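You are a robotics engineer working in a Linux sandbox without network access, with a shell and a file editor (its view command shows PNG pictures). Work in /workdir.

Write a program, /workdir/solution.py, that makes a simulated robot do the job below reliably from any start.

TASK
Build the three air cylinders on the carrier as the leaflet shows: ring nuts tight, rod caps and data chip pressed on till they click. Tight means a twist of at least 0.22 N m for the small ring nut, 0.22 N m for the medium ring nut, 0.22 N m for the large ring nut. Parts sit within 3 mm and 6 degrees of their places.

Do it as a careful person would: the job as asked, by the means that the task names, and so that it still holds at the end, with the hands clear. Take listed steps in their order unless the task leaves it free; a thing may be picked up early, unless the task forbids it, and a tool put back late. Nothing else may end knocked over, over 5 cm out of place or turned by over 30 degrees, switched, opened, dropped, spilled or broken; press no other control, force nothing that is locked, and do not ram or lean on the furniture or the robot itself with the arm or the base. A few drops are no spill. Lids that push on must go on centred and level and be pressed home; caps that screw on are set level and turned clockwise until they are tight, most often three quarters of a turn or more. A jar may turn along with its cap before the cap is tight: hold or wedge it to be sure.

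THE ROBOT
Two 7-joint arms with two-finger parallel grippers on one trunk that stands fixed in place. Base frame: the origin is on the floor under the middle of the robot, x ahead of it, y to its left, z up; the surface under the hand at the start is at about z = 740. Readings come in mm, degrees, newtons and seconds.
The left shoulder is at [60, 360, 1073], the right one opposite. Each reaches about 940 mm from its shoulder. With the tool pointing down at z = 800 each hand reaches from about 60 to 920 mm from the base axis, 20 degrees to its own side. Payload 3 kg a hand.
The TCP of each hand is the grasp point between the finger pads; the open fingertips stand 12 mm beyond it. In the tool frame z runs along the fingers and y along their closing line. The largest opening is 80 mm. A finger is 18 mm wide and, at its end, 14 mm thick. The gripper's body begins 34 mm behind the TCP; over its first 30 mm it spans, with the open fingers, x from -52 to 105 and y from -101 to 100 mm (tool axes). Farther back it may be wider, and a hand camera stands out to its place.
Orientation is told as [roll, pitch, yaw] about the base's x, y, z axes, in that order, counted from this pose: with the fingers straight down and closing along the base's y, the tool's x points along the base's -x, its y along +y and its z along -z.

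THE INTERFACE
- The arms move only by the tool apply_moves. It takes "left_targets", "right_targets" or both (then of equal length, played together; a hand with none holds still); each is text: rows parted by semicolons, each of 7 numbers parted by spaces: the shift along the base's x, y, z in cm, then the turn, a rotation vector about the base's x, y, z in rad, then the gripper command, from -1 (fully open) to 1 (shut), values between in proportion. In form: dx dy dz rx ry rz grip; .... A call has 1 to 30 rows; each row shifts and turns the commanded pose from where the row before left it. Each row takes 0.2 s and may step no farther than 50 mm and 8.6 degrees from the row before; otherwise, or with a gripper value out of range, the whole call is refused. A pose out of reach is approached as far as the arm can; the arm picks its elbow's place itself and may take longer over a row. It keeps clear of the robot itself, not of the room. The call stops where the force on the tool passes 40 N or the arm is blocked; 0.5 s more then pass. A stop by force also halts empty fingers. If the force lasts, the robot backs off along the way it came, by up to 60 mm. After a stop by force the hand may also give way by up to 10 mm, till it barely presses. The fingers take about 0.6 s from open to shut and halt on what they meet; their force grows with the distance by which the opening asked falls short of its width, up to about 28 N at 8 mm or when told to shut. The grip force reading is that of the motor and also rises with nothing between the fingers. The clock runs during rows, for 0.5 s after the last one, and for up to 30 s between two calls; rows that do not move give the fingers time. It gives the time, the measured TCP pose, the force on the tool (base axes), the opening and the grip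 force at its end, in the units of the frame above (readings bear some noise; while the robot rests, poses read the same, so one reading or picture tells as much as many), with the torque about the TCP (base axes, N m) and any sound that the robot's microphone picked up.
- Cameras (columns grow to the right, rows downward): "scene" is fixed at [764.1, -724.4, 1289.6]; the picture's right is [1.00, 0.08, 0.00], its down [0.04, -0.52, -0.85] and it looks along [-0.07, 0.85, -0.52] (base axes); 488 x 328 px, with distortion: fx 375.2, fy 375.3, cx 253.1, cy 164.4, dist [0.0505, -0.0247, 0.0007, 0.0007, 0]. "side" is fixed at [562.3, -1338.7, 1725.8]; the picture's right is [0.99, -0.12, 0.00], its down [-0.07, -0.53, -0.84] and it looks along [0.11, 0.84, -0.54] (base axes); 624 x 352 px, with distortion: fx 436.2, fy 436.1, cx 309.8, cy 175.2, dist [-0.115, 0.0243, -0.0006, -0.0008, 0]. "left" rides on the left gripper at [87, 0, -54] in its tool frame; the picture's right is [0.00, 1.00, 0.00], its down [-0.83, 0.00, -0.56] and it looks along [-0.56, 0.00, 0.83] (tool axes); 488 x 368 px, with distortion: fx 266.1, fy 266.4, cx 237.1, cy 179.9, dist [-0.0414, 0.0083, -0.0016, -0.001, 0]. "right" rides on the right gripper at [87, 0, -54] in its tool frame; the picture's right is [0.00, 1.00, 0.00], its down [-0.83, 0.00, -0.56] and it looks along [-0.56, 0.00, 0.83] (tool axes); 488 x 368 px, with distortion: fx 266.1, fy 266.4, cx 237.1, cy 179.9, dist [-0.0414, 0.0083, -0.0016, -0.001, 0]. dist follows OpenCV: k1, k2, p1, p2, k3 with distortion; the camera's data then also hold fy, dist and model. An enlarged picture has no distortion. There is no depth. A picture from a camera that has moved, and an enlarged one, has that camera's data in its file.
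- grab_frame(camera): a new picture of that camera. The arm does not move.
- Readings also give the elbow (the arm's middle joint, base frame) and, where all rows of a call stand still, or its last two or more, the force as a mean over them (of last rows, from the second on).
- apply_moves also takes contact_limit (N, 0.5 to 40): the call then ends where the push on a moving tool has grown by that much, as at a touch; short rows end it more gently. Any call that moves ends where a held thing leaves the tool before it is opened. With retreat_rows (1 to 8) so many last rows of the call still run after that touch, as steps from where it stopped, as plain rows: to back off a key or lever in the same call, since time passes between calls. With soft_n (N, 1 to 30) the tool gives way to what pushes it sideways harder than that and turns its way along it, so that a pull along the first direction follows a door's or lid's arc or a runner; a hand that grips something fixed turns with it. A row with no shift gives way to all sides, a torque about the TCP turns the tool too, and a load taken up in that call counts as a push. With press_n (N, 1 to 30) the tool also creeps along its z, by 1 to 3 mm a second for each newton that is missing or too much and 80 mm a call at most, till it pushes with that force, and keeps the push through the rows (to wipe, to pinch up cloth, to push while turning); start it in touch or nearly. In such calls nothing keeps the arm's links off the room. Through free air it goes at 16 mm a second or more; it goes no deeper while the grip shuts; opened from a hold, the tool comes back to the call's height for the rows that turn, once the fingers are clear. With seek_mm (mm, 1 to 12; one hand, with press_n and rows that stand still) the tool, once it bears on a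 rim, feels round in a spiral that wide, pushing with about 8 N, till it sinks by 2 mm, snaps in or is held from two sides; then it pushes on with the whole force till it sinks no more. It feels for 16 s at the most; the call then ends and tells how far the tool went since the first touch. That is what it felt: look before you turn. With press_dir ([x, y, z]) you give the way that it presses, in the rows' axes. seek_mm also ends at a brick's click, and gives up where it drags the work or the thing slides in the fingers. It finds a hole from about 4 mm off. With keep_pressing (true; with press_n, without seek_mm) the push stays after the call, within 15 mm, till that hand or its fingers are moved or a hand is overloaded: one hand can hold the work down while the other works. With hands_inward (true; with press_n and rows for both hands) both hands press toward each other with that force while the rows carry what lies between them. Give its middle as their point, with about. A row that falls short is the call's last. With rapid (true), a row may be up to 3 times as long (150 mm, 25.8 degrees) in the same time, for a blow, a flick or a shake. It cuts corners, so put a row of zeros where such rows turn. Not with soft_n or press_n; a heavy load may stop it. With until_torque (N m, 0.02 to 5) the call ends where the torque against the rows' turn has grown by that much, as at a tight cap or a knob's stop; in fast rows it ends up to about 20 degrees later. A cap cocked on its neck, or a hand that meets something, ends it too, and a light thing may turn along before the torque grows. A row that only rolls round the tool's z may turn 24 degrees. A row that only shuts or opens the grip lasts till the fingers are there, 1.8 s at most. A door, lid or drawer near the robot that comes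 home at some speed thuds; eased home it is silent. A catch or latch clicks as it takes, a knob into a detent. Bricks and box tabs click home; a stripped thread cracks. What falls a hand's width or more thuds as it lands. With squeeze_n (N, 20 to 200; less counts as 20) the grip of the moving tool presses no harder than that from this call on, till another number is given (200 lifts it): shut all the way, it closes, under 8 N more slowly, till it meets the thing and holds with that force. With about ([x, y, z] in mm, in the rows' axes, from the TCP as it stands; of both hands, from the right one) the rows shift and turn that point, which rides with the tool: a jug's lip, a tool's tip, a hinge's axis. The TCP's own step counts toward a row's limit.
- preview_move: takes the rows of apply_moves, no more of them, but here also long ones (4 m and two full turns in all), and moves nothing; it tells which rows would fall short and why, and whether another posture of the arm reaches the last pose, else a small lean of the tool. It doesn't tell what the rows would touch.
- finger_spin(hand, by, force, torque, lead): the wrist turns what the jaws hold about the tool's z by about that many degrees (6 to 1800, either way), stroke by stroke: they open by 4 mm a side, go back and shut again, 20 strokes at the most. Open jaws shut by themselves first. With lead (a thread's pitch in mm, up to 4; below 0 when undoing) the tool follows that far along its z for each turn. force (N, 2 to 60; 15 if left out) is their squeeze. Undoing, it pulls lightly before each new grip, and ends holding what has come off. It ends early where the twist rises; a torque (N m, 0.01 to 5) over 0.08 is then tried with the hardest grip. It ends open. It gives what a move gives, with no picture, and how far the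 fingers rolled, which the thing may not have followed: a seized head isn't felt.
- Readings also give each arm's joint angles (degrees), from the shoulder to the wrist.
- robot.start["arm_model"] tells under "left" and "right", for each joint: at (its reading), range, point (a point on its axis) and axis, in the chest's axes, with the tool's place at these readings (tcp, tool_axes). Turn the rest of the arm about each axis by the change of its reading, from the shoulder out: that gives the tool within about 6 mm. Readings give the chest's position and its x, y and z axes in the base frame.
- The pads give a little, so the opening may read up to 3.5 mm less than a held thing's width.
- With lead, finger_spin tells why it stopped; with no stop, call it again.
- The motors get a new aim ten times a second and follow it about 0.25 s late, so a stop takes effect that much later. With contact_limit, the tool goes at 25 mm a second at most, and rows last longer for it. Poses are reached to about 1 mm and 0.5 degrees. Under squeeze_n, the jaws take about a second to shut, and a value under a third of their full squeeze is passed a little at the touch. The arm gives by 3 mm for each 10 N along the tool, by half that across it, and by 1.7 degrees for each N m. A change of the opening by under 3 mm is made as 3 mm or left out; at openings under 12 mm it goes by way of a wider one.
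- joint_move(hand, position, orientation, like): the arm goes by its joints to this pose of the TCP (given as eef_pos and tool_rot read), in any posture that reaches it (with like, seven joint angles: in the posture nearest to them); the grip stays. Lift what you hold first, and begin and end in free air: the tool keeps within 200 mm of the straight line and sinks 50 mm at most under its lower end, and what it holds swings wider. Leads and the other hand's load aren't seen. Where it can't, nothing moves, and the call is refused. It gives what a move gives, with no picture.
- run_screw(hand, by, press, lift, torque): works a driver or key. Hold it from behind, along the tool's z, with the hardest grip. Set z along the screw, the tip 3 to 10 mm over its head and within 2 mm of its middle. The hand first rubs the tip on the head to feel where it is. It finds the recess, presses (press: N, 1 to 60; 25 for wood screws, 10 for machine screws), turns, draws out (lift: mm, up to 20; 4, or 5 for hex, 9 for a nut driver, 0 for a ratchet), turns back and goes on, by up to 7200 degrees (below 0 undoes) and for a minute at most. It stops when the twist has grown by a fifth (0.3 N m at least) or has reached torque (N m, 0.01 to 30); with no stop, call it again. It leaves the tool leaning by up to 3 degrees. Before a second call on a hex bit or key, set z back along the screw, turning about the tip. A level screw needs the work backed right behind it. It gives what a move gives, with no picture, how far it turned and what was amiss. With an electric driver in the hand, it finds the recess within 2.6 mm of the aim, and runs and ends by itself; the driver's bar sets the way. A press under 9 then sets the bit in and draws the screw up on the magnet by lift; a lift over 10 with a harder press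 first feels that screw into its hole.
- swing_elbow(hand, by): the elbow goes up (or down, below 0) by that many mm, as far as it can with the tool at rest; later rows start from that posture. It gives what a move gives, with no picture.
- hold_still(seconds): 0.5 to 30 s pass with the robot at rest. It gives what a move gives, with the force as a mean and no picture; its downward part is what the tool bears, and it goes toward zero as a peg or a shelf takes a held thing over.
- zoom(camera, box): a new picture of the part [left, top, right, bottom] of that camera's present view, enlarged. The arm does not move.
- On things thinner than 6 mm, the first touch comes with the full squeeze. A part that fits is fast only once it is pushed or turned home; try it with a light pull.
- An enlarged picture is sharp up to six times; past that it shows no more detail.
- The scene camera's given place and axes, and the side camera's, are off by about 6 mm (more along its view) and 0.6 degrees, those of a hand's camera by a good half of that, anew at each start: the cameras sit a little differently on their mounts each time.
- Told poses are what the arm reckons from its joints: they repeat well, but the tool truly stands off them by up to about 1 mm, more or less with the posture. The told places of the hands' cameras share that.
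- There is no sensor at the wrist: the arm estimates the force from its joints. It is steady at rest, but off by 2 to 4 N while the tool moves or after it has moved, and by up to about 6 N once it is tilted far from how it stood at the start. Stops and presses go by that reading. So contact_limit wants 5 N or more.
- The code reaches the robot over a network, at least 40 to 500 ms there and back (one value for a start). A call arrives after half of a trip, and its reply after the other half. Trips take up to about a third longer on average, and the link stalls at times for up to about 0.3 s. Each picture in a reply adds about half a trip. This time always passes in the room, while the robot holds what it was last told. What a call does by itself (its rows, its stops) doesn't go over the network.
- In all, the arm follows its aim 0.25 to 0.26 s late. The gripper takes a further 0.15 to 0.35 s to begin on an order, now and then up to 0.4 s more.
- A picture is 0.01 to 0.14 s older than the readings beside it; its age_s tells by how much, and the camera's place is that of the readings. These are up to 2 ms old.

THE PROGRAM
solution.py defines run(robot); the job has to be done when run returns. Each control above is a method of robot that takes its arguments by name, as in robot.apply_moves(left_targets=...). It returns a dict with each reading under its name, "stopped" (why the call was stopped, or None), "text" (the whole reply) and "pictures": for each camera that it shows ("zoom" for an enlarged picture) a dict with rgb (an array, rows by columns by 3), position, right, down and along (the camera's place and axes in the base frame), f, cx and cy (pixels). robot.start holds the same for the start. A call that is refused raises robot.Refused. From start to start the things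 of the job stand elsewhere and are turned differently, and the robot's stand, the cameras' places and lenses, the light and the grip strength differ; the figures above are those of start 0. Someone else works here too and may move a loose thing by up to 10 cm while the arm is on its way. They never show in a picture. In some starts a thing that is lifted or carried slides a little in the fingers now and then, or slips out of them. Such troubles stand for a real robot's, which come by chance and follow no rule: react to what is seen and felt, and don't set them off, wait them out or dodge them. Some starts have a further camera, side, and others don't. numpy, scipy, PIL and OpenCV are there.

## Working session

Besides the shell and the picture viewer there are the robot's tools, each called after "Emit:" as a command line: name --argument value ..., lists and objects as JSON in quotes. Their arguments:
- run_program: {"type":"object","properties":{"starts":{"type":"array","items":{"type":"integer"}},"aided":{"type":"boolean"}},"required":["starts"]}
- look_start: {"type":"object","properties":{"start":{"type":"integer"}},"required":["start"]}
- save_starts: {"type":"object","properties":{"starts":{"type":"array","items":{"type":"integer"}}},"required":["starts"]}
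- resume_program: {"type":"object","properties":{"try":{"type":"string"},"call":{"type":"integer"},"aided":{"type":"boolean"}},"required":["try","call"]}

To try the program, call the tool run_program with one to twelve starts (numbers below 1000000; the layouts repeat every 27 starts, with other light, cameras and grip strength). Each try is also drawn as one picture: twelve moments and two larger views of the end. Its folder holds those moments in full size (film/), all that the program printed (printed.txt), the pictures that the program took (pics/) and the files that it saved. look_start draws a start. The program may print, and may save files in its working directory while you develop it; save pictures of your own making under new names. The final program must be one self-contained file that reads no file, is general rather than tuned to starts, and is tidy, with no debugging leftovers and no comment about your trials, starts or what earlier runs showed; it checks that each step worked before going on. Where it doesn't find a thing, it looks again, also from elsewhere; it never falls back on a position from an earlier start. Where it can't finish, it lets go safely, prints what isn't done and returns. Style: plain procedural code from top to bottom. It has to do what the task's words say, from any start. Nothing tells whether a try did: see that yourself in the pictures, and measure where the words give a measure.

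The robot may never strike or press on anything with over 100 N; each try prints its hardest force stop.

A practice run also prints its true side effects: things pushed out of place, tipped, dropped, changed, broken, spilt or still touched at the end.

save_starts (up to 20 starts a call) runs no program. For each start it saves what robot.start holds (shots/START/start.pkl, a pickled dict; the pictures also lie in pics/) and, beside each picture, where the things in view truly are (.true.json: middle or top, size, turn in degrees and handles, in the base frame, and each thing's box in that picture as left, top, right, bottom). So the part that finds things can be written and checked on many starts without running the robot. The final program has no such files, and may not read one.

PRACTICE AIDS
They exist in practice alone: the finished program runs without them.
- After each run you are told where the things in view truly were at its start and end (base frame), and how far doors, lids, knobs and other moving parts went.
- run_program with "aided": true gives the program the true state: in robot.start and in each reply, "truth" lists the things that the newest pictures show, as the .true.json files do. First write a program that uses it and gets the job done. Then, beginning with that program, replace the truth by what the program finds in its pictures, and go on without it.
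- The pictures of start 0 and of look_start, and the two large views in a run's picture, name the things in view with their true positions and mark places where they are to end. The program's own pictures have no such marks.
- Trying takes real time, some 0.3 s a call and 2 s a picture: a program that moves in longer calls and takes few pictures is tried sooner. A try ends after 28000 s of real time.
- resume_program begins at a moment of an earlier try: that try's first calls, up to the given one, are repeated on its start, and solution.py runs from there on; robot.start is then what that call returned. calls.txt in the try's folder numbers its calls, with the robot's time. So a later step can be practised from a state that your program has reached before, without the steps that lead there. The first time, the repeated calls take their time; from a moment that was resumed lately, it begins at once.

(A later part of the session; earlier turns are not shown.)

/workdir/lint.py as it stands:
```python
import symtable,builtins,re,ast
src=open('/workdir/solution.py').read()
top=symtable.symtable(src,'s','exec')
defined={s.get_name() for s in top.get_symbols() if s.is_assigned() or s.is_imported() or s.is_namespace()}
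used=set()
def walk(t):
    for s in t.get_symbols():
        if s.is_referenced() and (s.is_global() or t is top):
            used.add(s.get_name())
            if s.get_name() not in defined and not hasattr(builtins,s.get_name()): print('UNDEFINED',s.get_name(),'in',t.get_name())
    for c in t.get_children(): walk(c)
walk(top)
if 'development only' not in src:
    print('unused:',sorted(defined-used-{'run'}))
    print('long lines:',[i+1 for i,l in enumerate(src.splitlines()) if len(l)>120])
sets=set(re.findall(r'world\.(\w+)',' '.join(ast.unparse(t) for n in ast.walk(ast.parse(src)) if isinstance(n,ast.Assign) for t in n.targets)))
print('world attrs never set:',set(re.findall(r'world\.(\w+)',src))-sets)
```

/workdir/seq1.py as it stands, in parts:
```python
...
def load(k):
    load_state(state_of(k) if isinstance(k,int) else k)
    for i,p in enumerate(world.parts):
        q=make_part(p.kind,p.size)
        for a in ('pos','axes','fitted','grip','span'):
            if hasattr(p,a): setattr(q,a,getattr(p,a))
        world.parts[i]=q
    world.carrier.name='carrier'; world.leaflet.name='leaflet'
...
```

```bash
cd /workdir && cat src/50_handle.py src/60_build.py src/90_run.py
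```

```text
# ---------------------------------------------------------------- choosing a grasp

def span_of(part):
    """The diameter that the fingers take on a part, the way it rests."""
    return part.width if upright(part) else 2 * next(r for r, _, top in part.solid if top > part.waist)


def grasp_pose(part, yaw, pitch, short=0.0, aside=0.0):
    """The pose that takes a part; the hand may stop a little short of its axis, or stand to one side."""
    slant = np.radians(abs(pitch))
    tip = 12.2 * np.cos(slant) + 9 * np.sin(slant)
    if upright(part):
        floor = 10.8 if part.kind == "guide bush" else 3.0
        point = part.pos + UP * max(part.hold - 12.2 + min(tip, 12.2) - (3 if pitch else 0), floor + tip)
        short += 3 * np.sin(slant)
    else:
        point = part.pos + part.waist * part.axes[:, 2]
        point[2] = max(point[2] + 2, part.pos[2] - underside(part, part.axes) + 1.5 + tip)
    return np.array([*(point + about_z(yaw) @ [-np.sign(pitch) * short, aside, 0]), yaw, pitch])


def grasp_room(hand, part, pose, opening, columns):
    """The least gap round the hand while it takes the part."""
    points = np.vstack([hand_points(hand, pose, width) for width in np.arange(opening, span_of(part), -20)])
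    body = points[((points - pose[:3]) @ tool_axes(pose))[:, 2] < -33]
    if body[:, 2].min() < world.table + 4:
        return 0.0
    return min(clearance(points, columns), clearance(body, columns_of(part)) + 3)


def grip_on(part, tcp, tool):
    return (part.pos - tcp) @ tool, tool.T @ part.axes


def pose_for(grip, pos, yaw):
    """The hand's pose at that yaw which holds a part upright at pos."""
    lean = grip[1][:, 2]
    pose = np.array([0, 0, 0, yaw, np.degrees(np.arctan2(-lean[0], -lean[2]))])
    pose[4] *= abs(pose[4]) > 1.2
    pose[:3] = pos - tool_axes(pose) @ grip[0]
    return pose


def standing_pose(part, grip, place, yaw):
    """The pose that stands a held part at a place, as near to upright as the table lets the hand lean."""
    pose, tips = pose_for(grip, place, yaw), np.array([[9, 0, 12.2], [-9, 0, 12.2]])
    pose[4] = np.clip(pose[4], -72, 72)
    while True:
        pos, axes = carried(pose, grip)
        pose[:3] += place + UP * underside(part, axes) - pos
        down = -tool_axes(pose)[2]
        lacking = place[2] - pose[2] + max((tips @ down).max() + 1.2, (BODY @ down).max() + 5.5)
        if lacking < 5 or abs(pose[4]) < 2:
            return raised(pose, max(lacking, 0))
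        pose[4] -= 2 * np.sign(pose[4])


def direct(hand, part, pitch):
    """Whether a part that is taken so can be fitted without being set down first."""
    return hand == "left" and not pitch and upright(part)


def grasp_options(hand, part, pitch):
    """The hand's grasps at that pitch that are within reach: (cost, pose, opening)."""
    ahead, span = bearing(part.pos - SHOULDER[hand]), span_of(part)
    yaws = ahead + SIDE[hand] * np.arange(-200, 100, 8)
    if abs(part.axes[2, 2]) < .97:
        yaws = ahead + wrap(bearing(part.axes[:, 2]) - ahead, 180) + np.array([-180, 0, 180])
    for yaw in yaws:
        pose = grasp_pose(part, yaw, pitch)
        short = 5.0 if pitch and upright(part) and stretch(hand, pose) > 708 else 0.0
        cost = strain(hand, grasp_pose(part, yaw, pitch, short)) + (0 if direct(hand, part, pitch) else 9)
        if cost < np.inf and not upright(part):
            grip = grip_on(part, pose[:3], tool_axes(pose))
            stood = carried(standing_pose(part, grip, part.pos, yaw), grip)[1]
            cost += np.degrees(np.arccos(min(1.0, stood[2, 2]))) / 2
        for play, aside in ((16, 0), (9, 0), (9, 10), (9, -10), (9, 20), (9, -20)) if cost < np.inf else ():
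            if not aside or part.height < 20 and span + play + 2 * abs(aside) <= 80:
                yield (cost + (16 - play) / 3 + abs(aside) / 4, grasp_pose(part, yaw, pitch, short, aside),
                       min(80.0, span + play + 2 * abs(aside)))


def grasps(part, *leave_out, hands=tuple(SIDE), pitches=(0, 12, -12, 22, -22, 27, 32, -32, 42, -42, -50, -58)):
    """Ways to take the part where it rests, best first."""
    columns, found, best = obstacles(part, *leave_out), [], -np.inf
    options = [(*option, hand) for hand in hands for pitch in pitches for option in grasp_options(hand, part, pitch)]
    for cost, pose, opening, hand in sorted(options, key=lambda option: option[0]):
        if 14.5 - cost < best - 2:
            break
        room = grasp_room(hand, part, pose, opening, columns)
        if room > 2:
            merit = min(room, 12) + min(room, 25) / 10 - 3 * max(0.0, 5 - room) - cost
            found.append(SimpleNamespace(merit=merit, room=room, hand=hand, pose=pose, opening=opening,
                                         direct=direct(hand, part, pose[4])))
            best = max(best, merit)
    return sorted(found, key=lambda grasp: -grasp.merit)


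def room_for(ways):
    return ways[0].room if ways else 0.0


def hover(part, pose):
    """The pose from which the hand comes down on a part."""
    return raised(pose, max(25.0, columns_of(part)[:, 3].max() + 28 - pose[2]))


# ---------------------------------------------------------------- taking and setting down parts

def check_grip(hand, part):
    """Looks how the part sits in the fingers. Gives whether it was seen there."""
    tcp, tool = tool_of(hand)
    part.pos, part.axes = tcp + tool @ part.grip[0], tool @ part.grip[1]
    view, best = close_up(hand, part, 8), (None, None, 0.0)
    for spread in ((1.5, .7, 1.5, .3, 2, 1.5), (3, .7, 5, .3, 7, 3)):
        spread = (*spread[:5], spread[5] if part.foot else .01)
        fit = fit_part(part, [view], spread, tool, tcp + 3 * tool[:, 2])
        best = fit if fit[2] > best[2] + .05 else best
        if best[2] > .75:
            break
    if best[2] > .4:
        part.pos, part.axes = best[:2]
        part.grip = grip_on(part, tcp, tool)
    return best[2] > .4


def pick(part, ways):
    """Takes the part with the best of the grasps that the arm reaches. Gives that grasp."""
    grasp = next((g for g in ways[:12] if in_reach(g.hand, hover(part, g.pose), g.pose)), None)
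    if grasp is None:
        raise Trouble(f"neither hand can get at the {part.name}")
    hand, planned = grasp.hand, middle(part)
    park(OTHER[hand])
    world.opening[hand], part.span = grasp.opening, span_of(part)
    travel(hand, hover(part, grasp.pose))
    if not spot_part(hand, part):
        raise Lost(part, "is not where it was")
    pose = grasp.pose + np.array([*(middle(part) - planned), 0, 0])
    blocked = move(hand, raised(hover(part, pose), -5), pose, step=5, contact_limit=10)
    if not blocked or pose_of(hand)[2] < pose[2] + 1.5:
        set_fingers(hand, 0)
    if world.opening[hand] or not -4.5 < opening_of(hand) - part.span < 1.3:
        set_fingers(hand, grasp.opening)
        move(hand, hover(part, pose), step=15)
        raise Lost(part, "did not come between the fingers")
    tcp, tool = tool_of(hand)
    part.pos = part.pos - tool[:, 1] * ((middle(part) - tcp) @ tool[:, 1])
    spot_part(hand, part, .8, 1.5)
    part.grip, world.held[hand] = grip_on(part, tcp, tool), part
    move(hand, raised(aim_of(hand), 15), step=8)
    check_grip(hand, part)
    return grasp


def let_go(hand, part, rise=30.0):
    part.pos, part.axes = carried(pose_of(hand), part.grip)
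    world.held[hand] = None
    set_fingers(hand, part.span + 10)
    move(hand, raised(aim_of(hand), 8), raised(aim_of(hand), rise), step=15)


def free_spot(hand, part, keep_from=None):
    """Where the hand can set its part down for the left hand to take it upright: (place, yaw)."""
    columns, stand_in, found = obstacles(part), make_part(part.kind, part.size), []
    spots = table_spots((world.front, 800), (-240, 600), 15.0)
    gaps = (apart(spots[:, None, :2], columns[:, :2]) - columns[:, 2]).min(1)
    gaps = np.min([gaps, carrier_gap(spots) - 10, leaflet_gap(spots) - 40], 0) - part.radius
    usable = (gaps > 12) & (np.maximum(apart(spots, SHOULDER["left"]), apart(spots, SHOULDER[hand])) < 770)
    if keep_from is not None:
        usable &= (apart(spots, keep_from) > 160) & (apart(spots, on_carrier(SOCKET, 0)) > 160)
    merit = np.minimum(gaps, 45) - apart(spots, part.pos) / 40
    for index in [i for i in np.argsort(-merit) if usable[i]][:150:5]:
        stand_in.pos = spots[index]
        taking = room_for(grasps(stand_in, part, hands=["left"], pitches=[0]))
        yaws = bearing(stand_in.pos - SHOULDER[hand]) + SIDE[hand] * np.arange(-180, 100, 20)
        poses = [standing_pose(part, part.grip, stand_in.pos, yaw) for yaw in yaws]
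        costs = [strain(hand, pose) + abs(pose[3] - aim_of(hand)[3]) / 30 for pose in poses]
        for cost, pose in sorted(zip(costs, poses), key=lambda option: option[0]):
            if cost < np.inf and (room := min(taking, grasp_room(hand, stand_in, pose, part.span + 10, columns))) > 2:
                if room > 8 and in_reach(hand, raised(pose, 14), pose):
                    return stand_in.pos, pose[3]
                found.append((room, stand_in.pos, pose))
    for _, place, pose in sorted(found, key=lambda option: -option[0])[:12]:
        if in_reach(hand, raised(pose, 14), pose):
            return place, pose[3]
    raise Trouble(f"there is no room to set the {part.name} down")


def set_down(hand, part, keep_from=None):
    """Stands the held part on a free spot; one that tips onto its foot there is looked up afresh."""
    place, yaw = free_spot(hand, part, keep_from)
    travel(hand, raised(standing_pose(part, part.grip, place, yaw), 14))
    seen = check_grip(hand, part)
    pose = standing_pose(part, part.grip, place, yaw)
    move(hand, raised(pose, 5), raised(pose, -1), step=2.5, contact_limit=8)
    let_go(hand, part)
    if seen and part.axes[2, 2] > .995:
        part.pos[2], part.axes = place[2], about_z(bearing(part.axes[:, 0]))
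    else:
        find_again(part)


def fetch(part):
    """Ends with the left hand holding the part upright; first moves it, or a neighbour, where that is needed."""
    for _ in range(7):
        ways = grasps(part)
        if room_for(ways) < 8:
            look_round(part.pos)
            ways = grasps(part)
        near = [p for p in loose() if p is not part and apart(p.pos, part.pos) < 150]
        if room_for(ways) < 5 and room_for(grasps(part, *near)) > room_for(ways) + 2:
            near.sort(key=lambda p: apart(p.pos, part.pos) / p.height)
            neighbour = next((p for p in near if room_for(grasps(p)) > room_for(ways) + 2), None)
            if neighbour is not None:
                set_down(pick(neighbour, grasps(neighbour)).hand, neighbour, part.pos)
                continue
        grasp = pick(part, ways)
        if grasp.direct:
            return
        set_down(grasp.hand, part)
    raise Trouble(f"the {part.name} cannot be taken upright")


# ---------------------------------------------------------------- fitting the parts

# Heights of a part's foot over the table: where it passes a rod's tip or a rim, and where it sits.
GATES = {"data chip": [18], "barrel": [20], "piston": [74], "spring": [118], "guide bush": [118, 74],
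         "ring nut": [118, 77], "rod cap": [118]}
SEAT = {"data chip": 12, "barrel": 12, "piston": 22, "spring": 34, "guide bush": 68, "ring nut": 65, "rod cap": 109}
# How low the fingers take each part, and by how much it may stop short of that.
DEPTH = {"data chip": (11, 5.5), "barrel": (11.2, 2.8), "piston": (21.2, 2.8), "spring": (56, 2.5),
         "guide bush": (67.2, 2.8), "ring nut": (67.6, 4.5), "rod cap": (108, 5.5)}
THREAD_START, THREAD_PITCH = 69.6, 1.5
TWISTS = (.34, .34, .34, .3, .3, .26, .26)


def part_of(kind, size):
    return next(part for part in world.parts if (part.kind, part.size) == (kind, size))


def place_of(part, height):
    """A point at that height on the axis along which the part goes in."""
    if part.kind in ("data chip", "barrel"):
        return on_carrier(SOCKET if part.kind == "data chip" else POCKETS[part.size], height)
    base = part_of("barrel" if part.kind in ("piston", "ring nut") else "piston", part.size)
    return np.array([*base.pos[:2], world.table + height])


def fitting_pose(part, height):
    """The left hand's pose that has the part on its axis, with its foot at that height."""
    yaw = bearing(world.carrier.axes[:, 0])
    if part.foot:
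        yaw = wrap(yaw - bearing((TOOL_DOWN @ part.grip[1])[:, 0]) + 10, 90) - 10
    return pose_for(part.grip, place_of(part, height), yaw)


def foot_of(part):
    """Where the held part's foot is, counted from the table under its place."""
    return carried(pose_of("left"), part.grip)[0] - place_of(part, 0)


def line_up(part):
    """Brings the held part over its place."""
    first = GATES[part.kind][0]
    travel("left", fitting_pose(part, first + 12))
    if not check_grip("left", part) or abs(fitting_pose(part, first)[4]) > 5:
        raise Stuck(f"the {part.name} sits askew in the fingers")
    move("left", fitting_pose(part, first + 5), step=4)


def centre(part, gate, nudge):
    """Takes out what the arm has strayed from the part's axis, just above that height."""
    for height in (gate + 3.5, gate + 2.5):
        error = np.array([*nudge, height]) - foot_of(part)
        if np.linalg.norm(error[:2]) > .55:
            move("left", aim_of("left") + np.array([*(error * [.8, .8, 1]), 0, 0]), contact_limit=9)


def lower(part, height):
    """Lowers the held part's foot to that height. Gives by how much it has stopped short."""
    start, way = aim_of("left"), foot_of(part)[2] - height
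    poses = leg(start, raised(start, -min(way, 10.0)), 2.5)
    if way > 10:
        poses += leg(poses[-1], raised(start, -way), 5)
    send("left", poses + poses[-1:], contact_limit=9)
    return foot_of(part)[2] - height


def insert(part):
    """Lowers the held part into its place; where it sticks, lifts it, looks and aims anew."""
    gates, (depth, slack), nudge = GATES[part.kind], DEPTH[part.kind], np.zeros(2)
    for attempt in range(4):
        line_up(part)
        for gate, goal in zip(gates, [g + 5 for g in gates[1:]] + [depth]):
            centre(part, gate, nudge)
            if lower(part, goal) > slack:
                break
        if attempt > 1 and foot_of(part)[2] > depth + slack and part.kind != "ring nut":
            send("left", [aim_of("left")] * 4, press_n=9, seek_mm=4)
            lower(part, depth)
        if foot_of(part)[2] < depth + slack:
            return
        nudge = -.7 * unit(foot_of(part)[:2] - nudge) if attempt else nudge
        move("left", raised(aim_of("left"), gates[0] + 12 - foot_of(part)[2]), step=8)
    raise Stuck(f"the {part.name} does not go in")


def settle(part, height):
    part.pos, part.axes, part.fitted = place_of(part, height), world.carrier.axes, True


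def height_of(part):
    """Looks at a part on its axis. Gives its foot's height, or None if it is not seen there."""
    pos, axes, support = fit_part(part, [close_up("left", part, 6)], (.5, .5, 2, .01, .01, .01))
    return pos[2] - world.table if support > .45 else None


def over_place(part, height):
    """The left hand's upright pose on the part's axis, with the TCP at that height."""
    return np.array([*place_of(part, height), bearing(world.carrier.axes[:, 0]), 0])


def clicked():
    return any("snap" in sound or "click" in sound for sound in world.heard)


def press(*forces):
    """Presses down, harder each time, until it clicks; then eases off."""
    for force in forces:
        send("left", [aim_of("left")] * 8, press_n=force)
        if clicked():
            break
    send("left", [raised(aim_of("left"), .25 * force)] * 2)


def press_home(part):
    """Presses a part on till it clicks: in the fingers, and failing that with the shut fingertips on its top."""
    if world.held["left"] is not None:
        if not clicked():
            press(15, 22)
        let_go("left", part, 22)
    if not clicked():
        top = SEAT[part.kind] + part.height + 12.2
        check_fitted(part, 4.5)
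        travel("left", over_place(part, top + 10))
        set_fingers("left", 0)
        move("left", over_place(part, top), step=2.5, contact_limit=8)
        press(22, 30, 30)
        move("left", over_place(part, top + 15), step=8)
        set_fingers("left", part.span + 10)
    if not clicked():
        raise Trouble(f"the {part.name} does not click on")


def spin(by, torque):
    """Turns the nut; the hand sinks along, but stays clear of the rods. Gives whether it met the twist."""
    lead = np.clip((pose_of("left")[2] - world.table - 86.5) / 3, .5, THREAD_PITCH)
    reply = world.robot.finger_spin(hand="left", by=by, force=15, torque=torque, lead=float(lead * np.sign(by)))
    take_reply("left", reply, True)
    world.opening["left"] = opening_of("left")
    return "twist" in (reply["stopped"] or "")


def tighten(part):
    """Screws the nut down until it lies on its seat and a further go finds it tight at once."""
    seat, height = SEAT[part.kind], THREAD_START
    if world.held["left"] is None or abs(pose_of("left")[4]) > 1.5 or pose_of("left")[2] < world.table + 88:
        world.held["left"] = None
        set_fingers("left", part.span + 8)
        move("left", over_place(part, height + part.hold), step=5, contact_limit=8)
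    world.held["left"] = None
    for twist in TWISTS:
        turns = (height - seat) / THREAD_PITCH if height > seat + 1.5 else 0
        tight = spin(min(round(360 * turns) + 150, 1500), twist)
        rolled = world.reply["fingers rolled"]
        settle(part, seat + 1 if tight else height - 1)
        height = height_of(part)
        if height is None:
            raise Lost(part, "is not on its thread")
        if tight and height > seat + 2.5:
            spin(-360, 2 * twist)
        elif tight and not turns and rolled < 40:
            return let_go("left", part, 22)
    raise Trouble(f"the {part.name} does not get tight")


def check_fitted(part, within=2.5):
    """Looks whether a released part sits in its place, if need be from other sides."""
    seat, first = SEAT[part.kind], aim_of("left")
    for swing in (0, 40, -40):
        if swing:
            travel("left", np.array([*first[:2], world.table + 150, swing, 0]))
        settle(part, seat)
        height = height_of(part)
        if height is not None and abs(height - seat) < within:
            spot_part("left", part, .8, .01)
            return
    raise Lost(part, "does not sit in its place")


def check_dropped(part):
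    """Looks that a released spring has left the fingers and sunk into its barrel."""
    for height in (DEPTH[part.kind][0], foot_of(part)[2]):
        settle(part, height)
        if height_of(part) is not None:
            raise Lost(part, "has not sunk into its barrel")
    settle(part, SEAT[part.kind])


def fit_in(part):
    """Takes a part from the table and fits it."""
    fetch(part)
    world.heard = []
    try:
        insert(part)
    except Lost:
        if apart(part.pos, place_of(part, 0)) > 3 or part.pos[2] > world.table + GATES[part.kind][0]:
            raise
        set_fingers("left", part.span + 10)
    if part.kind == "ring nut":
        tighten(part)
    elif part.kind in ("data chip", "rod cap"):
        press_home(part)
    else:
        let_go("left", part, 40 if part.kind == "spring" else 22)
    if part.kind == "spring":
        check_dropped(part)
    else:
        check_fitted(part)


# ---------------------------------------------------------------- the whole job

def begin(robot):
    world.robot, world.reply = robot, robot.start
    world.lens = {hand: robot.start["pictures"][hand] for hand in SIDE}
    world.mount = {hand: told_mount(world.lens[hand], hand) for hand in SIDE}
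    world.opening = {hand: 80.0 for hand in SIDE}
    world.aim = {hand: tool_of(hand) for hand in SIDE}
    world.yaw = {hand: 0.0 for hand in SIDE}
    world.held = {hand: None for hand in SIDE}
    world.heard = []
    world.table, world.carrier, world.leaflet = 740.0, None, None
    world.parts = [make_part("data chip", 0)] + [make_part(kind, size) for kind in STEPS for size in range(3)]


def build(part):
    """Fits one part; takes it afresh if it sticks, and finds it again if it gets lost on the way."""
    for _ in range(6):
        try:
            if world.held["left"] is not None:
                set_down("left", part)
            return fit_in(part)
        except Stuck as stuck:
            print(f"{stuck}; taking it afresh")
        except Lost as lost:
            print(f"{lost}; looking for it")
            find_again(lost.part)
    raise Trouble(f"the {part.name} could not be fitted")


def withdraw():
    """Puts down whatever is held and takes both hands away from the work."""
    for hand in SIDE:
        try:
            if world.held[hand] is not None:
                set_down(hand, world.held[hand])
            if world.carrier is not None:
                park(hand)
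        except (Trouble, world.robot.Refused) as trouble:
            print(f"the {hand} hand could not withdraw: {trouble}")


def run(robot):
    begin(robot)
    done = 0
    try:
        survey()
        for part in world.parts:
            build(part)
            done += 1
    except (Trouble, robot.Refused) as trouble:
        print(f"stopped: {trouble}")
    withdraw()
    if done < len(world.parts):
        print("not done: " + ", ".join(part.name for part in world.parts[done:]))
    else:
        print("the three cylinders are built")
```

```bash
cd /workdir && cat mk.sh dev.py xd.py
```

```text
#!/bin/bash
cd /workdir; cat src/*.py "$@" > solution.py; python3 -m py_compile solution.py && wc -l solution.py
python3 lint.py
# ---- development only
import pickle, time, os, sys
np.set_printoptions(precision=2,suppress=True,linewidth=200)
DEV=SimpleNamespace(n=0,calls=0,fits=[],truth={},was=set())
def P(name): return next(p for p in world.parts if p.name==name)
def st(h='left'):
    r=world.reply
    extra=' | '.join(l for l in r['text'].split('\n') if not l.startswith(('left_','right_','chest','time_s')) and 'joints allow' not in l)
    extra=extra.replace('the force on the tool changed by as much as was asked; the commanded pose now lies on the row\'s line, as far along as the tool got','touch')
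    return f"[{DEV.calls}] t={r['time_s']} {pose_of(h)} F={r[h+'_wrist_force']} M={r[h+'_moment']} j={[round(v) for v in r[h+'_joint angles']]} w={r[h+'_grip_width']} gf={r[h+'_finger_force']} {extra}"
class Counter:
    def __init__(s,r): s._r=r; s.start=r.start; s.Refused=r.Refused
    def __getattr__(s,n):
        f=getattr(s._r,n)
        def g(**k):
            r=f(**k); DEV.calls+=1
            for t in r.get('truth',[]) if isinstance(r,dict) else []:
                c=np.array(t['centre'],float); old=DEV.truth.get(t['name']); DEV.truth[t['name']]=c
                held=any(p is not None and p.name==t['name'] for p in world.held.values())
                if old is not None and np.linalg.norm(c-old)>3 and not held and t['name'] not in DEV.was: print(f'!! [{DEV.calls}] moved',t['name'],old,'->',c,{k:v for k,v in t.items() if k not in('name','centre','box')})
                (DEV.was.add if held else DEV.was.discard)(t['name'])
            DEV.was|={p.name for p in world.held.values() if p is not None}
            if r.get('stopped') or 'heard' in r['text']: print(f'!  [{DEV.calls}]',str(r.get('stopped'))[:110],[l for l in r['text'].splitlines() if l.startswith('heard')])
            return r
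        return g
def overlay(view,part,pos,axes):
    im=np.ascontiguousarray(view.rgb[:,:,::-1])
    e=outline(part,pos,axes,view)
    for u,v in project(view,pos+e[:,:3]@axes.T): cv2.circle(im,(int(u*16),int(v*16)),12,(0,255,0),-1,cv2.LINE_AA,4)
    return im
_fit_part=fit_part
def fit_part(part,views,spread,frame=None,pivot=None):
    pos,axes,sup=_fit_part(part,views,spread,frame,pivot)
    if part.kind not in('carrier','leaflet') and getattr(DEV,'verbose',True):
        DEV.n+=1
        os.makedirs('fits',exist_ok=True)
        im=overlay(views[0],part,pos,axes); cv2.putText(im,f'{DEV.n} {part.name} {sup:.2f}',(4,28),0,.6,(0,255,255),2)
        cv2.imwrite(f'fits/{DEV.n:03d}.jpg',im)
        print(f'   fit {DEV.n} {part.name}{" (held)" if frame is not None else ""} sup={sup:.2f} pos={pos} d={pos-part.pos} tilt={np.degrees(axes[:2,2])} yaw={bearing(axes[:,0]):.1f}')
        if sup<.72: pickle.dump((part,[vars(v) for v in views],spread,frame,pivot,world.parts,(pos,axes,sup)),open(f'fits/{DEV.n:03d}.pkl','wb'))
    return pos,axes,sup
def save(tag):
    d={k:v for k,v in vars(world).items() if k not in('robot','reply')}
    pickle.dump((d,DEV.calls,DEV.n),open(f'state_{tag}.pkl','wb')); print(f'== state {tag} at call {DEV.calls}')
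def restore(robot,path):
    d,DEV.calls,DEV.n=pickle.load(open('/workdir/runs/'+path,'rb'))
    vars(world).update(d); world.robot=Counter(robot); world.reply=robot.start
    for i,p in enumerate(world.parts):
        q=make_part(p.kind,p.size); q.span=q.width
        for a in ('pos','axes','fitted','grip','span'):
            if hasattr(p,a): setattr(q,a,getattr(p,a))
        world.parts[i]=q
        for h in SIDE:
            if world.held[h] is p: world.held[h]=q
    if not hasattr(world,'yaw'): world.yaw={h:SIDE[h]*reading(h,'joint angles')[6] for h in SIDE}
    world.carrier.name='carrier'; world.leaflet.name='leaflet'
def rel(part): return foot_of(part)
def tr(word):
    for t in world.robot.grab_frame(camera='left').get('truth',[]):
        if word in t['name']: print('   T',t['name'],t['centre'],t['yaw'],t['tilt'],{k:v for k,v in t.items() if k not in('name','centre','yaw','tilt','size','foot_top_z')})
# ---- logging wrappers (development only)
def _wrap(name,after):
    f=globals()[name]
    def g(*a,**k):
        r=f(*a,**k); after(r,*a,**k); return r
    globals()[name]=g
def _surveyed(r):
    DEV.verbose=True
    print('survey',world.reply['time_s'],round(time.process_time()),world.carrier.pos,world.leaflet.pos,round(bearing(world.leaflet.axes[:,0])))
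    for t in world.robot.start.get('truth',[]):
        d=P(t['name']).pos[:2]-t['centre'][:2]
        if np.linalg.norm(d)>3: print('  off',t['name'],d)
    save('survey')
_wrap('survey',_surveyed)
_wrap('line_up',lambda r,part:print('LINED',part.name,rel(part),part.grip[0],st()))
_wrap('lower',lambda r,part,h:print('LOW',round(r,1),rel(part),st()))
_wrap('press',lambda r,*f:print('PRESSED',f,st()))
_wrap('centre',lambda r,part,g,n:print('CENTRED',g,n,rel(part)))
_wrap('look_round',lambda r,p:print('!! LOOKED ROUND',p))
_wrap('spin',lambda r,*a:print('SPIN',a,st()))
_wrap('pick',lambda r,part,*a:print('PICKED',r.hand,part.name,f'room {r.room:.0f}',part.grip[0],st(r.hand)))
_wrap('set_down',lambda r,hand,part,*a:print('SET',hand,part.name,part.pos))
_wrap('let_go',lambda r,hand,part,*a:print('LETGO',hand,'tilt',round(np.degrees(np.arccos(min(1,part.axes[2,2])))),'wound',round(winding(hand,pose_of(hand))),'bend',round(forearm_slope(hand,pose_of(hand))-pose_of(hand)[4]*np.cos(np.radians(winding(hand,pose_of(hand))))),st(hand)))
_wrap('build',lambda r,part:save(part.name.replace(' ','_')))
_find_again=find_again
def find_again(part):
    print('!!! LOST',part.name,part.pos,st(),st('right')); save(f'lost{DEV.calls}')
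    for t in world.robot.grab_frame(camera='scene').get('truth',[]):
        if t['name']==part.name or t.get('tilt'): print('   T',t)
    _find_again(part); print('!!! FOUND',part.name,middle(part),part.axes[:,2])
_run=run
def job(robot): _run(Counter(robot))
def run(robot):
    DEV.verbose=False
    out=sys.stdout; sys.stdout=open('log.txt','w',buffering=1)
    try: job(robot)
    except Exception:
        import traceback; traceback.print_exc(file=sys.stdout); print('stopped: CRASH',repr(sys.exc_info()[1]))
    finally:
        sys.stdout=out
        L=open('log.txt').read().splitlines()
        for l in [l for l in L if l.startswith(('!! [','!!! L','stopped','not done','the '))][-5:]: print(l[:170])
        print('cpu',round(time.process_time()))
```

```bash
cd /workdir && cut -c1-230 runs/027_start1/log.txt | head -50; echo ======; cut -c1-230 runs/027_start2/log.txt | head -12; echo =====;  cut -c1-250 runs/027_start3/log.txt | head -50
```

```text
survey 43.5 18 [765.95 160.05 740.31] [941.8  137.87 740.31] -3
== state survey at call 49
   fit 1 data chip sup=1.00 pos=[598.11 138.98 740.31] d=[-0.63  0.92 -0.  ] tilt=[-0.  0.] yaw=-109.6
   fit 2 data chip sup=1.00 pos=[598.13 139.2  740.31] d=[-0.09  0.04 -0.  ] tilt=[-0. -0.] yaw=-109.6
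   fit 3 data chip (held) sup=1.00 pos=[598.43 137.83 755.02] d=[ 0.81 -0.47 -0.59] tilt=[-0.31  0.18] yaw=-109.6
PICKED left data chip room 29 [-0.67 -0.04 20.78] [58] t=79.4 [597.9 138.1 775.8 -30.1  -0.2] F=[0.2, -1.2, 0.1] M=[0.08, 0.06, -0.15] j=[11, 35, 10, 118, -13, 28, 2] w=16.5 gf=27.5 
LETGO left tilt 84 wound -105 bend -4 [63] t=91.8 [ 630.6  228.8  832.  -117.9  -85. ] F=[0.0, 1.5, -1.2] M=[0.09, -0.04, -0.25] j=[34, 46, -1, 108, -82, 87, -26] w=27.8 gf=0.0 
@@ toppled data chip None
!!! LOST data chip [640.29 247.58 799.32] [67] t=91.8 [ 630.6  228.8  832.  -117.9  -85. ] F=[0.0, 1.5, -1.2] M=[0.09, -0.04, -0.25] j=[34, 46, -1, 108, -82, 87, -26] w=27.8 gf=0.0  [67] t=91.8 [ 470.4 -499.  1020.3    0.     0. ]
== state lost67 at call 67
   fit 4 medium piston sup=0.89 pos=[554.63 277.48 740.31] d=[-0.21  0.25 -0.  ] tilt=[-0.  0.] yaw=152.9
   fit 5 large piston sup=0.87 pos=[721.13 372.41 740.31] d=[0.3  0.62 0.  ] tilt=[0. 0.] yaw=-161.7
   fit 6 medium guide bush sup=0.94 pos=[634.93 366.7  740.31] d=[-0.01  0.49  0.  ] tilt=[-0. -0.] yaw=-152.2
   fit 7 data chip sup=1.00 pos=[650.72 266.6  740.31] d=[ 0.72 -0.9   0.  ] tilt=[0. 0.] yaw=-174.4
   fit 8 data chip sup=0.62 pos=[659.36 267.33 749.24] d=[-0.6  -0.99 -0.  ] tilt=[-57.14  -4.23] yaw=-175.8
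   fit 9 data chip sup=1.00 pos=[650.78 266.6  757.31] d=[ 0.78 -0.9   0.  ] tilt=[-0. -0.] yaw=5.6
!! LOOKED ROUND [640.29 247.58 799.32]
!!! FOUND data chip [650.72 266.6  748.81] [0. 0. 1.]
@@ found [650.72 266.6  748.81] tilt 0
   fit 10 data chip sup=1.00 pos=[649.95 266.39 740.31] d=[-0.77 -0.2  -0.  ] tilt=[0. 0.] yaw=-174.4
   fit 11 data chip sup=1.00 pos=[650.26 265.45 740.31] d=[-0.07 -0.06 -0.  ] tilt=[0. 0.] yaw=-174.4
   fit 12 data chip (held) sup=1.00 pos=[650.93 265.42 754.81] d=[ 0.68  0.26 -0.39] tilt=[-0.4  -0.17] yaw=-174.4
PICKED left data chip room 25 [-1.72 -0.07 20.38] [85] t=123.5 [649.4 264.8 775.2  23.1  -0.2] F=[0.6, -0.5, -2.3] M=[-0.02, 0.12, -0.14] j=[11, 36, -2, 115, 3, 29, 30] w=16.8 gf=27.8 
   fit 13 data chip (held) sup=1.00 pos=[627.79 269.48 753.91] d=[ 0.34  0.21 -0.31] tilt=[-0.91 -0.19] yaw=-166.6
LETGO left tilt 1 wound 40 bend 27 [91] t=132.9 [626.2 267.8 789.3  30.8  -0. ] F=[-0.2, -1.1, -1.9] M=[0.16, -0.1, -0.18] j=[13, 32, -4, 121, 4, 27, 37] w=27.8 gf=0.0 
SET left data chip [627.65 269.33 740.31]
@@ righted data chip None
   fit 14 medium barrel sup=0.91 pos=[769.91 -35.98 740.31] d=[-0.28  0.66 -0.  ] tilt=[-0.  0.] yaw=171.9
   fit 15 medium barrel sup=0.89 pos=[769.79 -35.03 740.31] d=[ 0.27  0.11 -0.  ] tilt=[-0.  0.] yaw=171.9
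   fit 16 medium barrel (held) sup=0.91 pos=[769.99 -34.99 754.55] d=[ 0.2  -0.06 -0.26] tilt=[0.11 0.35] yaw=171.7
PICKED right medium barrel room 30 [ 0.62 -0.21 57.05] [103] t=151.7 [770.6 -34.6 811.6  24.3  -0.1] F=[-0.4, 0.8, -1.8] M=[-0.13, 0.04, -0.15] j=[22, 64, 5, 56, -5, 60, 2] w=39.4 gf=28.0 
   fit 17 medium barrel (held) sup=0.88 pos=[613.34 151.26 753.93] d=[ 0.03 -0.01  0.08] tilt=[-0.09  0.43] yaw=170.0
LETGO right tilt 0 wound 20 bend 55 [109] t=163.8 [613.7 151.9 825.6  22.6  -0.1] F=[-0.3, 0.0, -0.2] M=[0.06, 0.01, -0.09] j=[38, 55, 7, 71, -7, 55, 23] w=50.2 gf=0.0 
SET right medium barrel [612.94 151.12 740.31]
@@ TROUBLE neither hand can get at the medium barrel [613.0, 151.0, 771.0] tilt 0
== state trouble122 at call 122
   fit 18 large piston sup=0.86 pos=[721.31 371.82 740.31] d=[ 0.17 -0.59  0.  ] tilt=[0. 0.] yaw=-161.7
   fit 19 large piston sup=0.87 pos=[721.32 370.95 740.32] d=[-0.01  0.45  0.  ] tilt=[0. 0.] yaw=-161.7
   fit 20 large piston (held) sup=0.89 pos=[721.44 370.79 755.39] d=[-0.28 -0.07  0.37] tilt=[ 0.   -0.07] yaw=-161.7
PICKED left large piston room 29 [-0.39  0.64 87.01] [132] t=185.5 [721.2 370.6 842.4   1.2  -0.1] F=[-0.8, -1.9, -2.8] M=[0.17, 0.08, -0.2] j=[9, 37, -11, 101, 10, 43, -6] w=15.7 gf=27.8 
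@@ TROUBLE no place to topple [721.0, 371.0, 804.0] tilt 0
== state trouble133 at call 133
LETGO left tilt 0 wound 0 bend 45 [135] t=189.8 [720.3 371.2 873.3   1.2  -0.1] F=[-0.2, -1.5, -0.4] M=[0.09, 0.08, -0.2] j=[10, 34, -12, 101, 10, 46, -6] w=25.5 gf=0.0 
======
survey 80.6 19 [765.83 160.1  739.87] [931.43  72.44 739.87] -19
== state survey at call 53
   fit 1 medium rod cap sup=1.00 pos=[ 704.95 -187.22  739.87] d=[-0.03  0.66 -0.  ] tilt=[-0.  0.] yaw=163.7
   fit 2 medium rod cap sup=1.00 pos=[ 705.12 -187.31  739.87] d=[ 0.03  0.23 -0.  ] tilt=[-0.  0.] yaw=163.7
   fit 3 medium rod cap (held) sup=1.00 pos=[ 706.21 -186.84  753.83] d=[ 0.36  0.16 -0.34] tilt=[-0.02 -0.  ] yaw=163.7
PICKED right medium rod cap room 16 [-0.24  0.2  17.97] [62] t=97.2 [ 706.1 -187.1  771.8   23.1   -0.1] F=[-0.2, -0.4, -1.1] M=[0.05, -0.11, -0.08] j=[11, 46, 4, 97, -5, 38, -5] w=19.1 gf=20.6 
   fit 4 medium rod cap (held) sup=1.00 pos=[ 656.37 -105.25  754.54] d=[-0.01 -0.01  0.01] tilt=[0.1  0.06] yaw=163.7
LETGO right tilt 0 wound 0 bend 36 [68] t=107.8 [ 655.6 -105.2  786.8   23.1   -0.1] F=[-1.5, 0.4, -0.7] M=[0.0, -0.22, -0.17] j=[18, 41, 5, 103, -6, 36, 4] w=30.2 gf=0.0 
SET right medium rod cap [ 656.1  -105.04  739.87]
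@@ TROUBLE neither hand can get at the medium rod cap [656.0, -105.0, 748.0] tilt 0
== state trouble81 at call 81
   fit 5 medium ring nut sup=0.71 pos=[649.35 570.59 739.87] d=[ 0.01 -1.1  -0.  ] tilt=[ 0. -0.] yaw=-116.5
=====
survey 90.1 19 [765.75 160.55 739.64] [951.35  88.36 739.64] -9
== state survey at call 54
   fit 1 small barrel sup=0.93 pos=[893.19 347.51 739.64] d=[-0.66 -1.84  0.  ] tilt=[ 0. -0.] yaw=-158.0
   fit 2 small barrel sup=0.85 pos=[893.04 346.7  739.64] d=[-0.15  0.03  0.  ] tilt=[ 0. -0.] yaw=-158.0
   fit 3 small barrel (held) sup=0.90 pos=[892.72 346.84 755.17] d=[-0.22  0.04  0.23] tilt=[-0.01 -0.14] yaw=-158.2
PICKED left small barrel room 24 [ 6.43  0.08 53.85] [62] t=105.5 [888.  346.8 809.2  -0.4  11.8] F=[-1.1, -0.8, -2.2] M=[0.2, -0.07, -0.17] j=[1, 69, 0, 50, 0, 49, 0] w=32.0 gf=40.5 
!  [64] stopped in row 4 (left hand): the held thing left the tool; the commanded pose is now the measured one []
@@ TROUBLE the small barrel slipped out of the fingers [904.0, 280.0, 757.0] tilt 91
== state trouble65 at call 65
   fit 4 small barrel sup=0.04 pos=[859.15 423.07 783.39] d=[0.27 0.46 0.  ] tilt=[-0.21 -0.14] yaw=-156.4
   fit 5 large piston sup=0.86 pos=[727.26 376.74 739.64] d=[ 0.08 -0.32  0.  ] tilt=[-0. -0.] yaw=-160.0
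   fit 6 small spring sup=1.00 pos=[765.66 494.1  739.64] d=[ 0.01 -0.72  0.  ] tilt=[-0. -0.] yaw=-141.9
   fit 7 large guide bush sup=0.93 pos=[859.78 428.11 739.64] d=[-0.28 -0.54  0.  ] tilt=[-0. -0.] yaw=-159.5
   fit 8 large rod cap sup=1.00 pos=[928.6  538.13 739.64] d=[-0.93 -0.08 -0.  ] tilt=[ 0. -0.] yaw=-177.4
   fit 9 small barrel sup=0.33 pos=[881.13 290.14 739.64] d=[ 0.13 -1.86  0.  ] tilt=[0. 0.] yaw=148.7
   fit 10 small barrel sup=0.97 pos=[899.4  311.84 757.22] d=[ 0.72 -0.28  0.  ] tilt=[  9.29 -56.53] yaw=99.3
   fit 11 small spring sup=0.22 pos=[904.96 269.77 739.64] d=[1.46 1.77 0.  ] tilt=[0. 0.] yaw=144.6
   fit 12 small spring sup=0.14 pos=[896.92 262.57 748.69] d=[0.45 0.51 0.  ] tilt=[56.96 -6.18] yaw=-5.9
   fit 13 small ring nut sup=0.29 pos=[912.53 293.05 739.64] d=[ 0.03 -0.45  0.  ] tilt=[-0. -0.] yaw=150.1
   fit 14 small ring nut sup=0.25 pos=[911.41 280.33 760.34] d=[1.56 0.27 0.  ] tilt=[-56.7   -8.22] yaw=8.4
   fit 15 small ring nut sup=0.20 pos=[910.87 271.57 755.64] d=[-1.63  0.57 -0.  ] tilt=[0. 0.] yaw=-33.8
   fit 16 small rod cap sup=0.42 pos=[925.99 299.26 739.64] d=[-0.01 -1.74  0.  ] tilt=[-0. -0.] yaw=152.8
   fit 17 small rod cap sup=0.43 pos=[924.94 259.07 748.6 ] d=[-0.45  0.17 -0.  ] tilt=[-56.93  -6.49] yaw=6.7
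   fit 18 small rod cap sup=0.21 pos=[909.96 258.   756.64] d=[ 0.46 -1.    0.  ] tilt=[-0.  0.] yaw=-36.1
!! LOOKED ROUND [860.06 428.65 739.64]
   fit 19 large guide bush sup=0.97 pos=[859.45 427.06 739.64] d=[-0.32 -1.05 -0.  ] tilt=[-0. -0.] yaw=-159.5
   fit 20 large guide bush sup=1.00 pos=[859.91 427.43 739.64] d=[ 0.43 -0.15  0.  ] tilt=[-0. -0.] yaw=-159.5
!  [81] stopped in row 5 (left hand): the held thing left the tool; the commanded pose is now the measured one []
@@ TROUBLE the large guide bush slipped out of the fingers [860.0, 426.0, 751.0] tilt 0
== state trouble82 at call 82
   fit 21 small rod cap sup=1.00 pos=[ 560.78 -161.28  739.64] d=[ 0.06  0.16 -0.  ] tilt=[ 0. -0.] yaw=153.0
   fit 22 small rod cap sup=1.00 pos=[ 560.37 -162.08  739.64] d=[ 0.13 -0.27  0.  ] tilt=[-0. -0.] yaw=153.0
   fit 23 small rod cap (held) sup=1.00 pos=[ 560.19 -161.93  754.19] d=[ 0.22 -0.26 -0.16] tilt=[-0.14  0.14] yaw=153.1
PICKED left small rod cap room 25 [-0.9  -0.07 17.11] [91] t=158.7 [ 559.7 -161.2  771.3  -45.8   -0.1] F=[0.7, -0.6, -0.4] M=[-0.02, 0.18, 0.06] j=[38, 55, 11, 81, -12, 46, 7] w=16.9 gf=41.3 
!! [94] moved small piston [580. -14. 788.] -> [627. -52. 749.] {'size': [24.0, 24.0, 96.0], 'yaw': -132.0, 'tilt': 95, 'foot_top_z': [728.0, 770.0]}
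LETGO left tilt 84 wound -90 bend 21 [96] t=172.8 [ 598.6  259.7  831.9 -100.4  -84.7] F=[-0.6, 1.7, -3.6] M=[0.48, -0.02, -0.4] j=[36, 48, -4, 104, -66, 93, -28] w=28.1 gf=0.0 
@@ toppled small rod cap [636.0, 199.0, 748.0] tilt 180
!!! LOST small rod cap [602.06 276.1  798.83] [98] t=172.8 [ 598.6  259.7  831.9 -100.4  -84.7] F=[-0.6, 1.7, -3.6] M=[0.48, -0.02, -0.4] j=[36, 48, -4, 104, -66, 93, -28] w=28.1 gf=0.0  [98] t=172.8 [ 470.  -499.4 1019.3    0.1   -0.1] F=[0.3, 0.3, 
== state lost98 at call 98
   T {'name': 'small barrel', 'centre': [904.0, 280.0, 757.0], 'size': [35.0, 35.0, 62.0], 'yaw': 99.0, 'tilt': 91, 'foot_top_z': [739.0, 775.0]}
   T {'name': 'small piston', 'centre': [627.0, -52.0, 749.0], 'size': [24.0, 24.0, 96.0], 'yaw': -132.0, 'tilt': 95, 'foot_top_z': [728.0, 770.0]}
   T {'name': 'small rod cap', 'centre': [636.0, 199.0, 748.0], 'size': [18.0, 18.0, 17.0], 'yaw': -108.0, 'tilt': 180, 'foot_top_z': [740.0, 757.0]}
   fit 24 data chip sup=1.00 pos=[563.32 153.32 739.64] d=[-0.73  2.01 -0.  ] tilt=[ 0. -0.] yaw=-103.1
   fit 25 medium piston sup=0.92 pos=[647.56 359.86 739.64] d=[0.1  0.73 0.  ] tilt=[ 0. -0.] yaw=-156.1
   fit 26 small barrel sup=0.10 pos=[629.33 211.99 739.64] d=[ 0.83 -0.01  0.  ] tilt=[ 0. -0.] yaw=157.9
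   fit 27 small barrel sup=0.21 pos=[659.89 157.49 757.22] d=[-0.06 -0.16  0.  ] tilt=[-37.85  43.  ] yaw=-48.6
   fit 28 small spring sup=0.54 pos=[636.4  199.92 739.64] d=[ 1.9  -0.08  0.  ] tilt=[-0.  0.] yaw=160.5
   fit 29 small spring sup=0.40 pos=[645.95 196.4  748.69] d=[-2.24  0.21 -0.  ] tilt=[-53.51  20.47] yaw=159.1
   fit 30 small ring nut sup=0.18 pos=[623.05 203.73 739.64] d=[-0.95 -0.77 -0.  ] tilt=[ 0. -0.] yaw=160.7
   fit 31 small ring nut sup=0.27 pos=[611.69 200.05 760.34] d=[-0.66  0.09 -0.  ] tilt=[18.16 54.34] yaw=71.6
```

```bash
cd /workdir && ls runs/027_start3 runs/027_start3/film; sed -n 76,98p runs/027_start3/calls.txt | cut -c1-420; sed -n 130,140p runs/027_start2/calls.txt | cut -c1-700
```

```text
runs/027_start3:
calls.txt
film
film.png
fits
log.txt
pics
printed.txt
solution.py
state_lost98.pkl
state_survey.pkl
state_trouble65.pkl
state_trouble82.pkl
sum.txt

runs/027_start3/film:
00_0s.png
01_20s.png
02_37s.png
03_50s.png
04_67s.png
05_83s.png
06_103s.png
07_126s.png
08_150s.png
09_169s.png
10_200s.png
11_223s.png
76 132.8 s apply_moves
77 133.2 s zoom
78 136.9 s apply_moves
79 138.5 s apply_moves
80 138.9 s zoom
81 141.0 s apply_moves
82 141.5 s grab_frame
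83 142.5 s preview_move
84 148.3 s apply_moves
85 150.3 s apply_moves
86 150.9 s zoom
87 154.5 s apply_moves
88 156.1 s apply_moves
89 156.5 s zoom
90 158.7 s apply_moves
91 159.2 s zoom
92 160.1 s preview_move
93 166.1 s apply_moves
94 169.0 s apply_moves
95 170.6 s apply_moves
96 172.8 s apply_moves
97 175.7 s hold_still
98 176.2 s grab_frame
130 212.7 s apply_moves
131 213.0 s zoom
132 214.0 s preview_move
133 219.7 s apply_moves
134 222.0 s apply_moves
135 222.4 s grab_frame
136 222.9 s grab_frame
137 223.4 s grab_frame
138 224.9 s apply_moves
139 227.0 s apply_moves
```

```bash
cd /workdir && cat mont.py; ls runs/027_start3/pics | tail -60 | tr '\n' ' '; ls runs/027_start2/pics | tail -12 | tr '\n' ' '; cat runs/027_start3/printed.txt | tail
```

```text
import sys, cv2, numpy as np
def mont(files, out, cols=3, scale=1.0, labels=None):
    ims=[cv2.imread(f) if isinstance(f,str) else f for f in files]
    ims=[cv2.resize(i,None,fx=scale,fy=scale,interpolation=cv2.INTER_AREA if scale<1 else cv2.INTER_CUBIC) for i in ims]
    h=max(i.shape[0] for i in ims); w=max(i.shape[1] for i in ims)
    rows=(len(ims)+cols-1)//cols
    M=np.zeros((rows*h,cols*w,3),np.uint8)
    for k,i in enumerate(ims):
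        r,c=divmod(k,cols); M[r*h:r*h+i.shape[0],c*w:c*w+i.shape[1]]=i
        t=labels[k] if labels else (files[k][-28:] if isinstance(files[k],str) else str(k))
        cv2.putText(M,t,(c*w+3,r*h+12),cv2.FONT_HERSHEY_SIMPLEX,0.4,(0,255,255),1)
    cv2.imwrite(out,M)
if __name__=='__main__':
    mont(sys.argv[4:],sys.argv[1],int(sys.argv[2]),float(sys.argv[3]))
068_left.json 068_left.png 069_zoom.json 069_zoom.png 073_zoom.json 073_zoom.png 077_zoom.json 077_zoom.png 079_zoom.json 079_zoom.png 083_left.json 083_left.png 085_zoom.json 085_zoom.png 086_zoom.json 086_zoom.png 088_zoom.json 088_zoom.png 089_zoom.json 089_zoom.png 090_zoom.json 090_zoom.png 092_left.json 092_left.png 093_zoom.json 093_zoom.png 098_zoom.json 098_zoom.png 101_zoom.json 101_zoom.png 104_left.json 104_left.png 109_zoom.json 109_zoom.png 112_zoom.json 112_zoom.png 115_zoom.json 115_zoom.png 123_left.json 123_left.png 124_scene.json 124_scene.png 129_zoom.json 129_zoom.png 130_zoom.json 130_zoom.png 132_left.json 132_left.png 133_zoom.json 133_zoom.png 137_zoom.json 137_zoom.png 140_zoom.json 140_zoom.png 143_zoom.json 143_zoom.png 146_zoom.json 146_zoom.png 150_left.json 150_left.png 151_zoom.json 151_zoom.png 155_zoom.json 155_zoom.png 157_zoom.json 157_zoom.png 162_left.json 162_left.png 163_right.json 163_right.png 164_scene.json 164_scene.png !! [94] moved small piston [580. -14. 788.] -> [627. -52. 749.] {'size': [24.0, 24.0, 96.0], 'yaw': -132.0, 'tilt': 95, 'foot_top_z': [728.0, 770.0]}
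!!! LOST small rod cap [602.06 276.1  798.83] [98] t=172.8 [ 598.6  259.7  831.9 -100.4  -84.7] F=[-0.6, 1.7, -3.6] M=[0.48, -0.02, -0.4] j=[36, 48, -4, 104, -66, 93, -28
cpu 39
```

```bash
cd /workdir && python3 mont.py /tmp/m.png 3 1.0 runs/027_start3/pics/093_zoom.png runs/027_start3/pics/098_zoom.png runs/027_start3/pics/101_zoom.png runs/027_start3/pics/104_left.png runs/027_start3/film/09_169s.png runs/027_start2/pics/164_scene.png; python3 - <<'E'
import json
for n in ('098','101'):
    print(json.load(open(f'runs/027_start3/pics/{n}_zoom.json')))
E
```

```text
{'position': [763.6, 432.6, 824.3], 'right': [0.0544, 0.9985, 0.0002], 'down': [0.6923, -0.0378, 0.7207], 'along': [0.7196, -0.039, -0.6933], 'f': 483.4, 'cx': 250.2, 'cy': 118.2, 'age_s': 0.113}
{'position': [763.0, 431.8, 799.3], 'right': [0.0546, 0.9985, 0.0003], 'down': [0.6921, -0.038, 0.7208], 'along': [0.7197, -0.0392, -0.6932], 'f': 468.3, 'cx': 251.7, 'cy': 28.4, 'age_s': 0.11}
```

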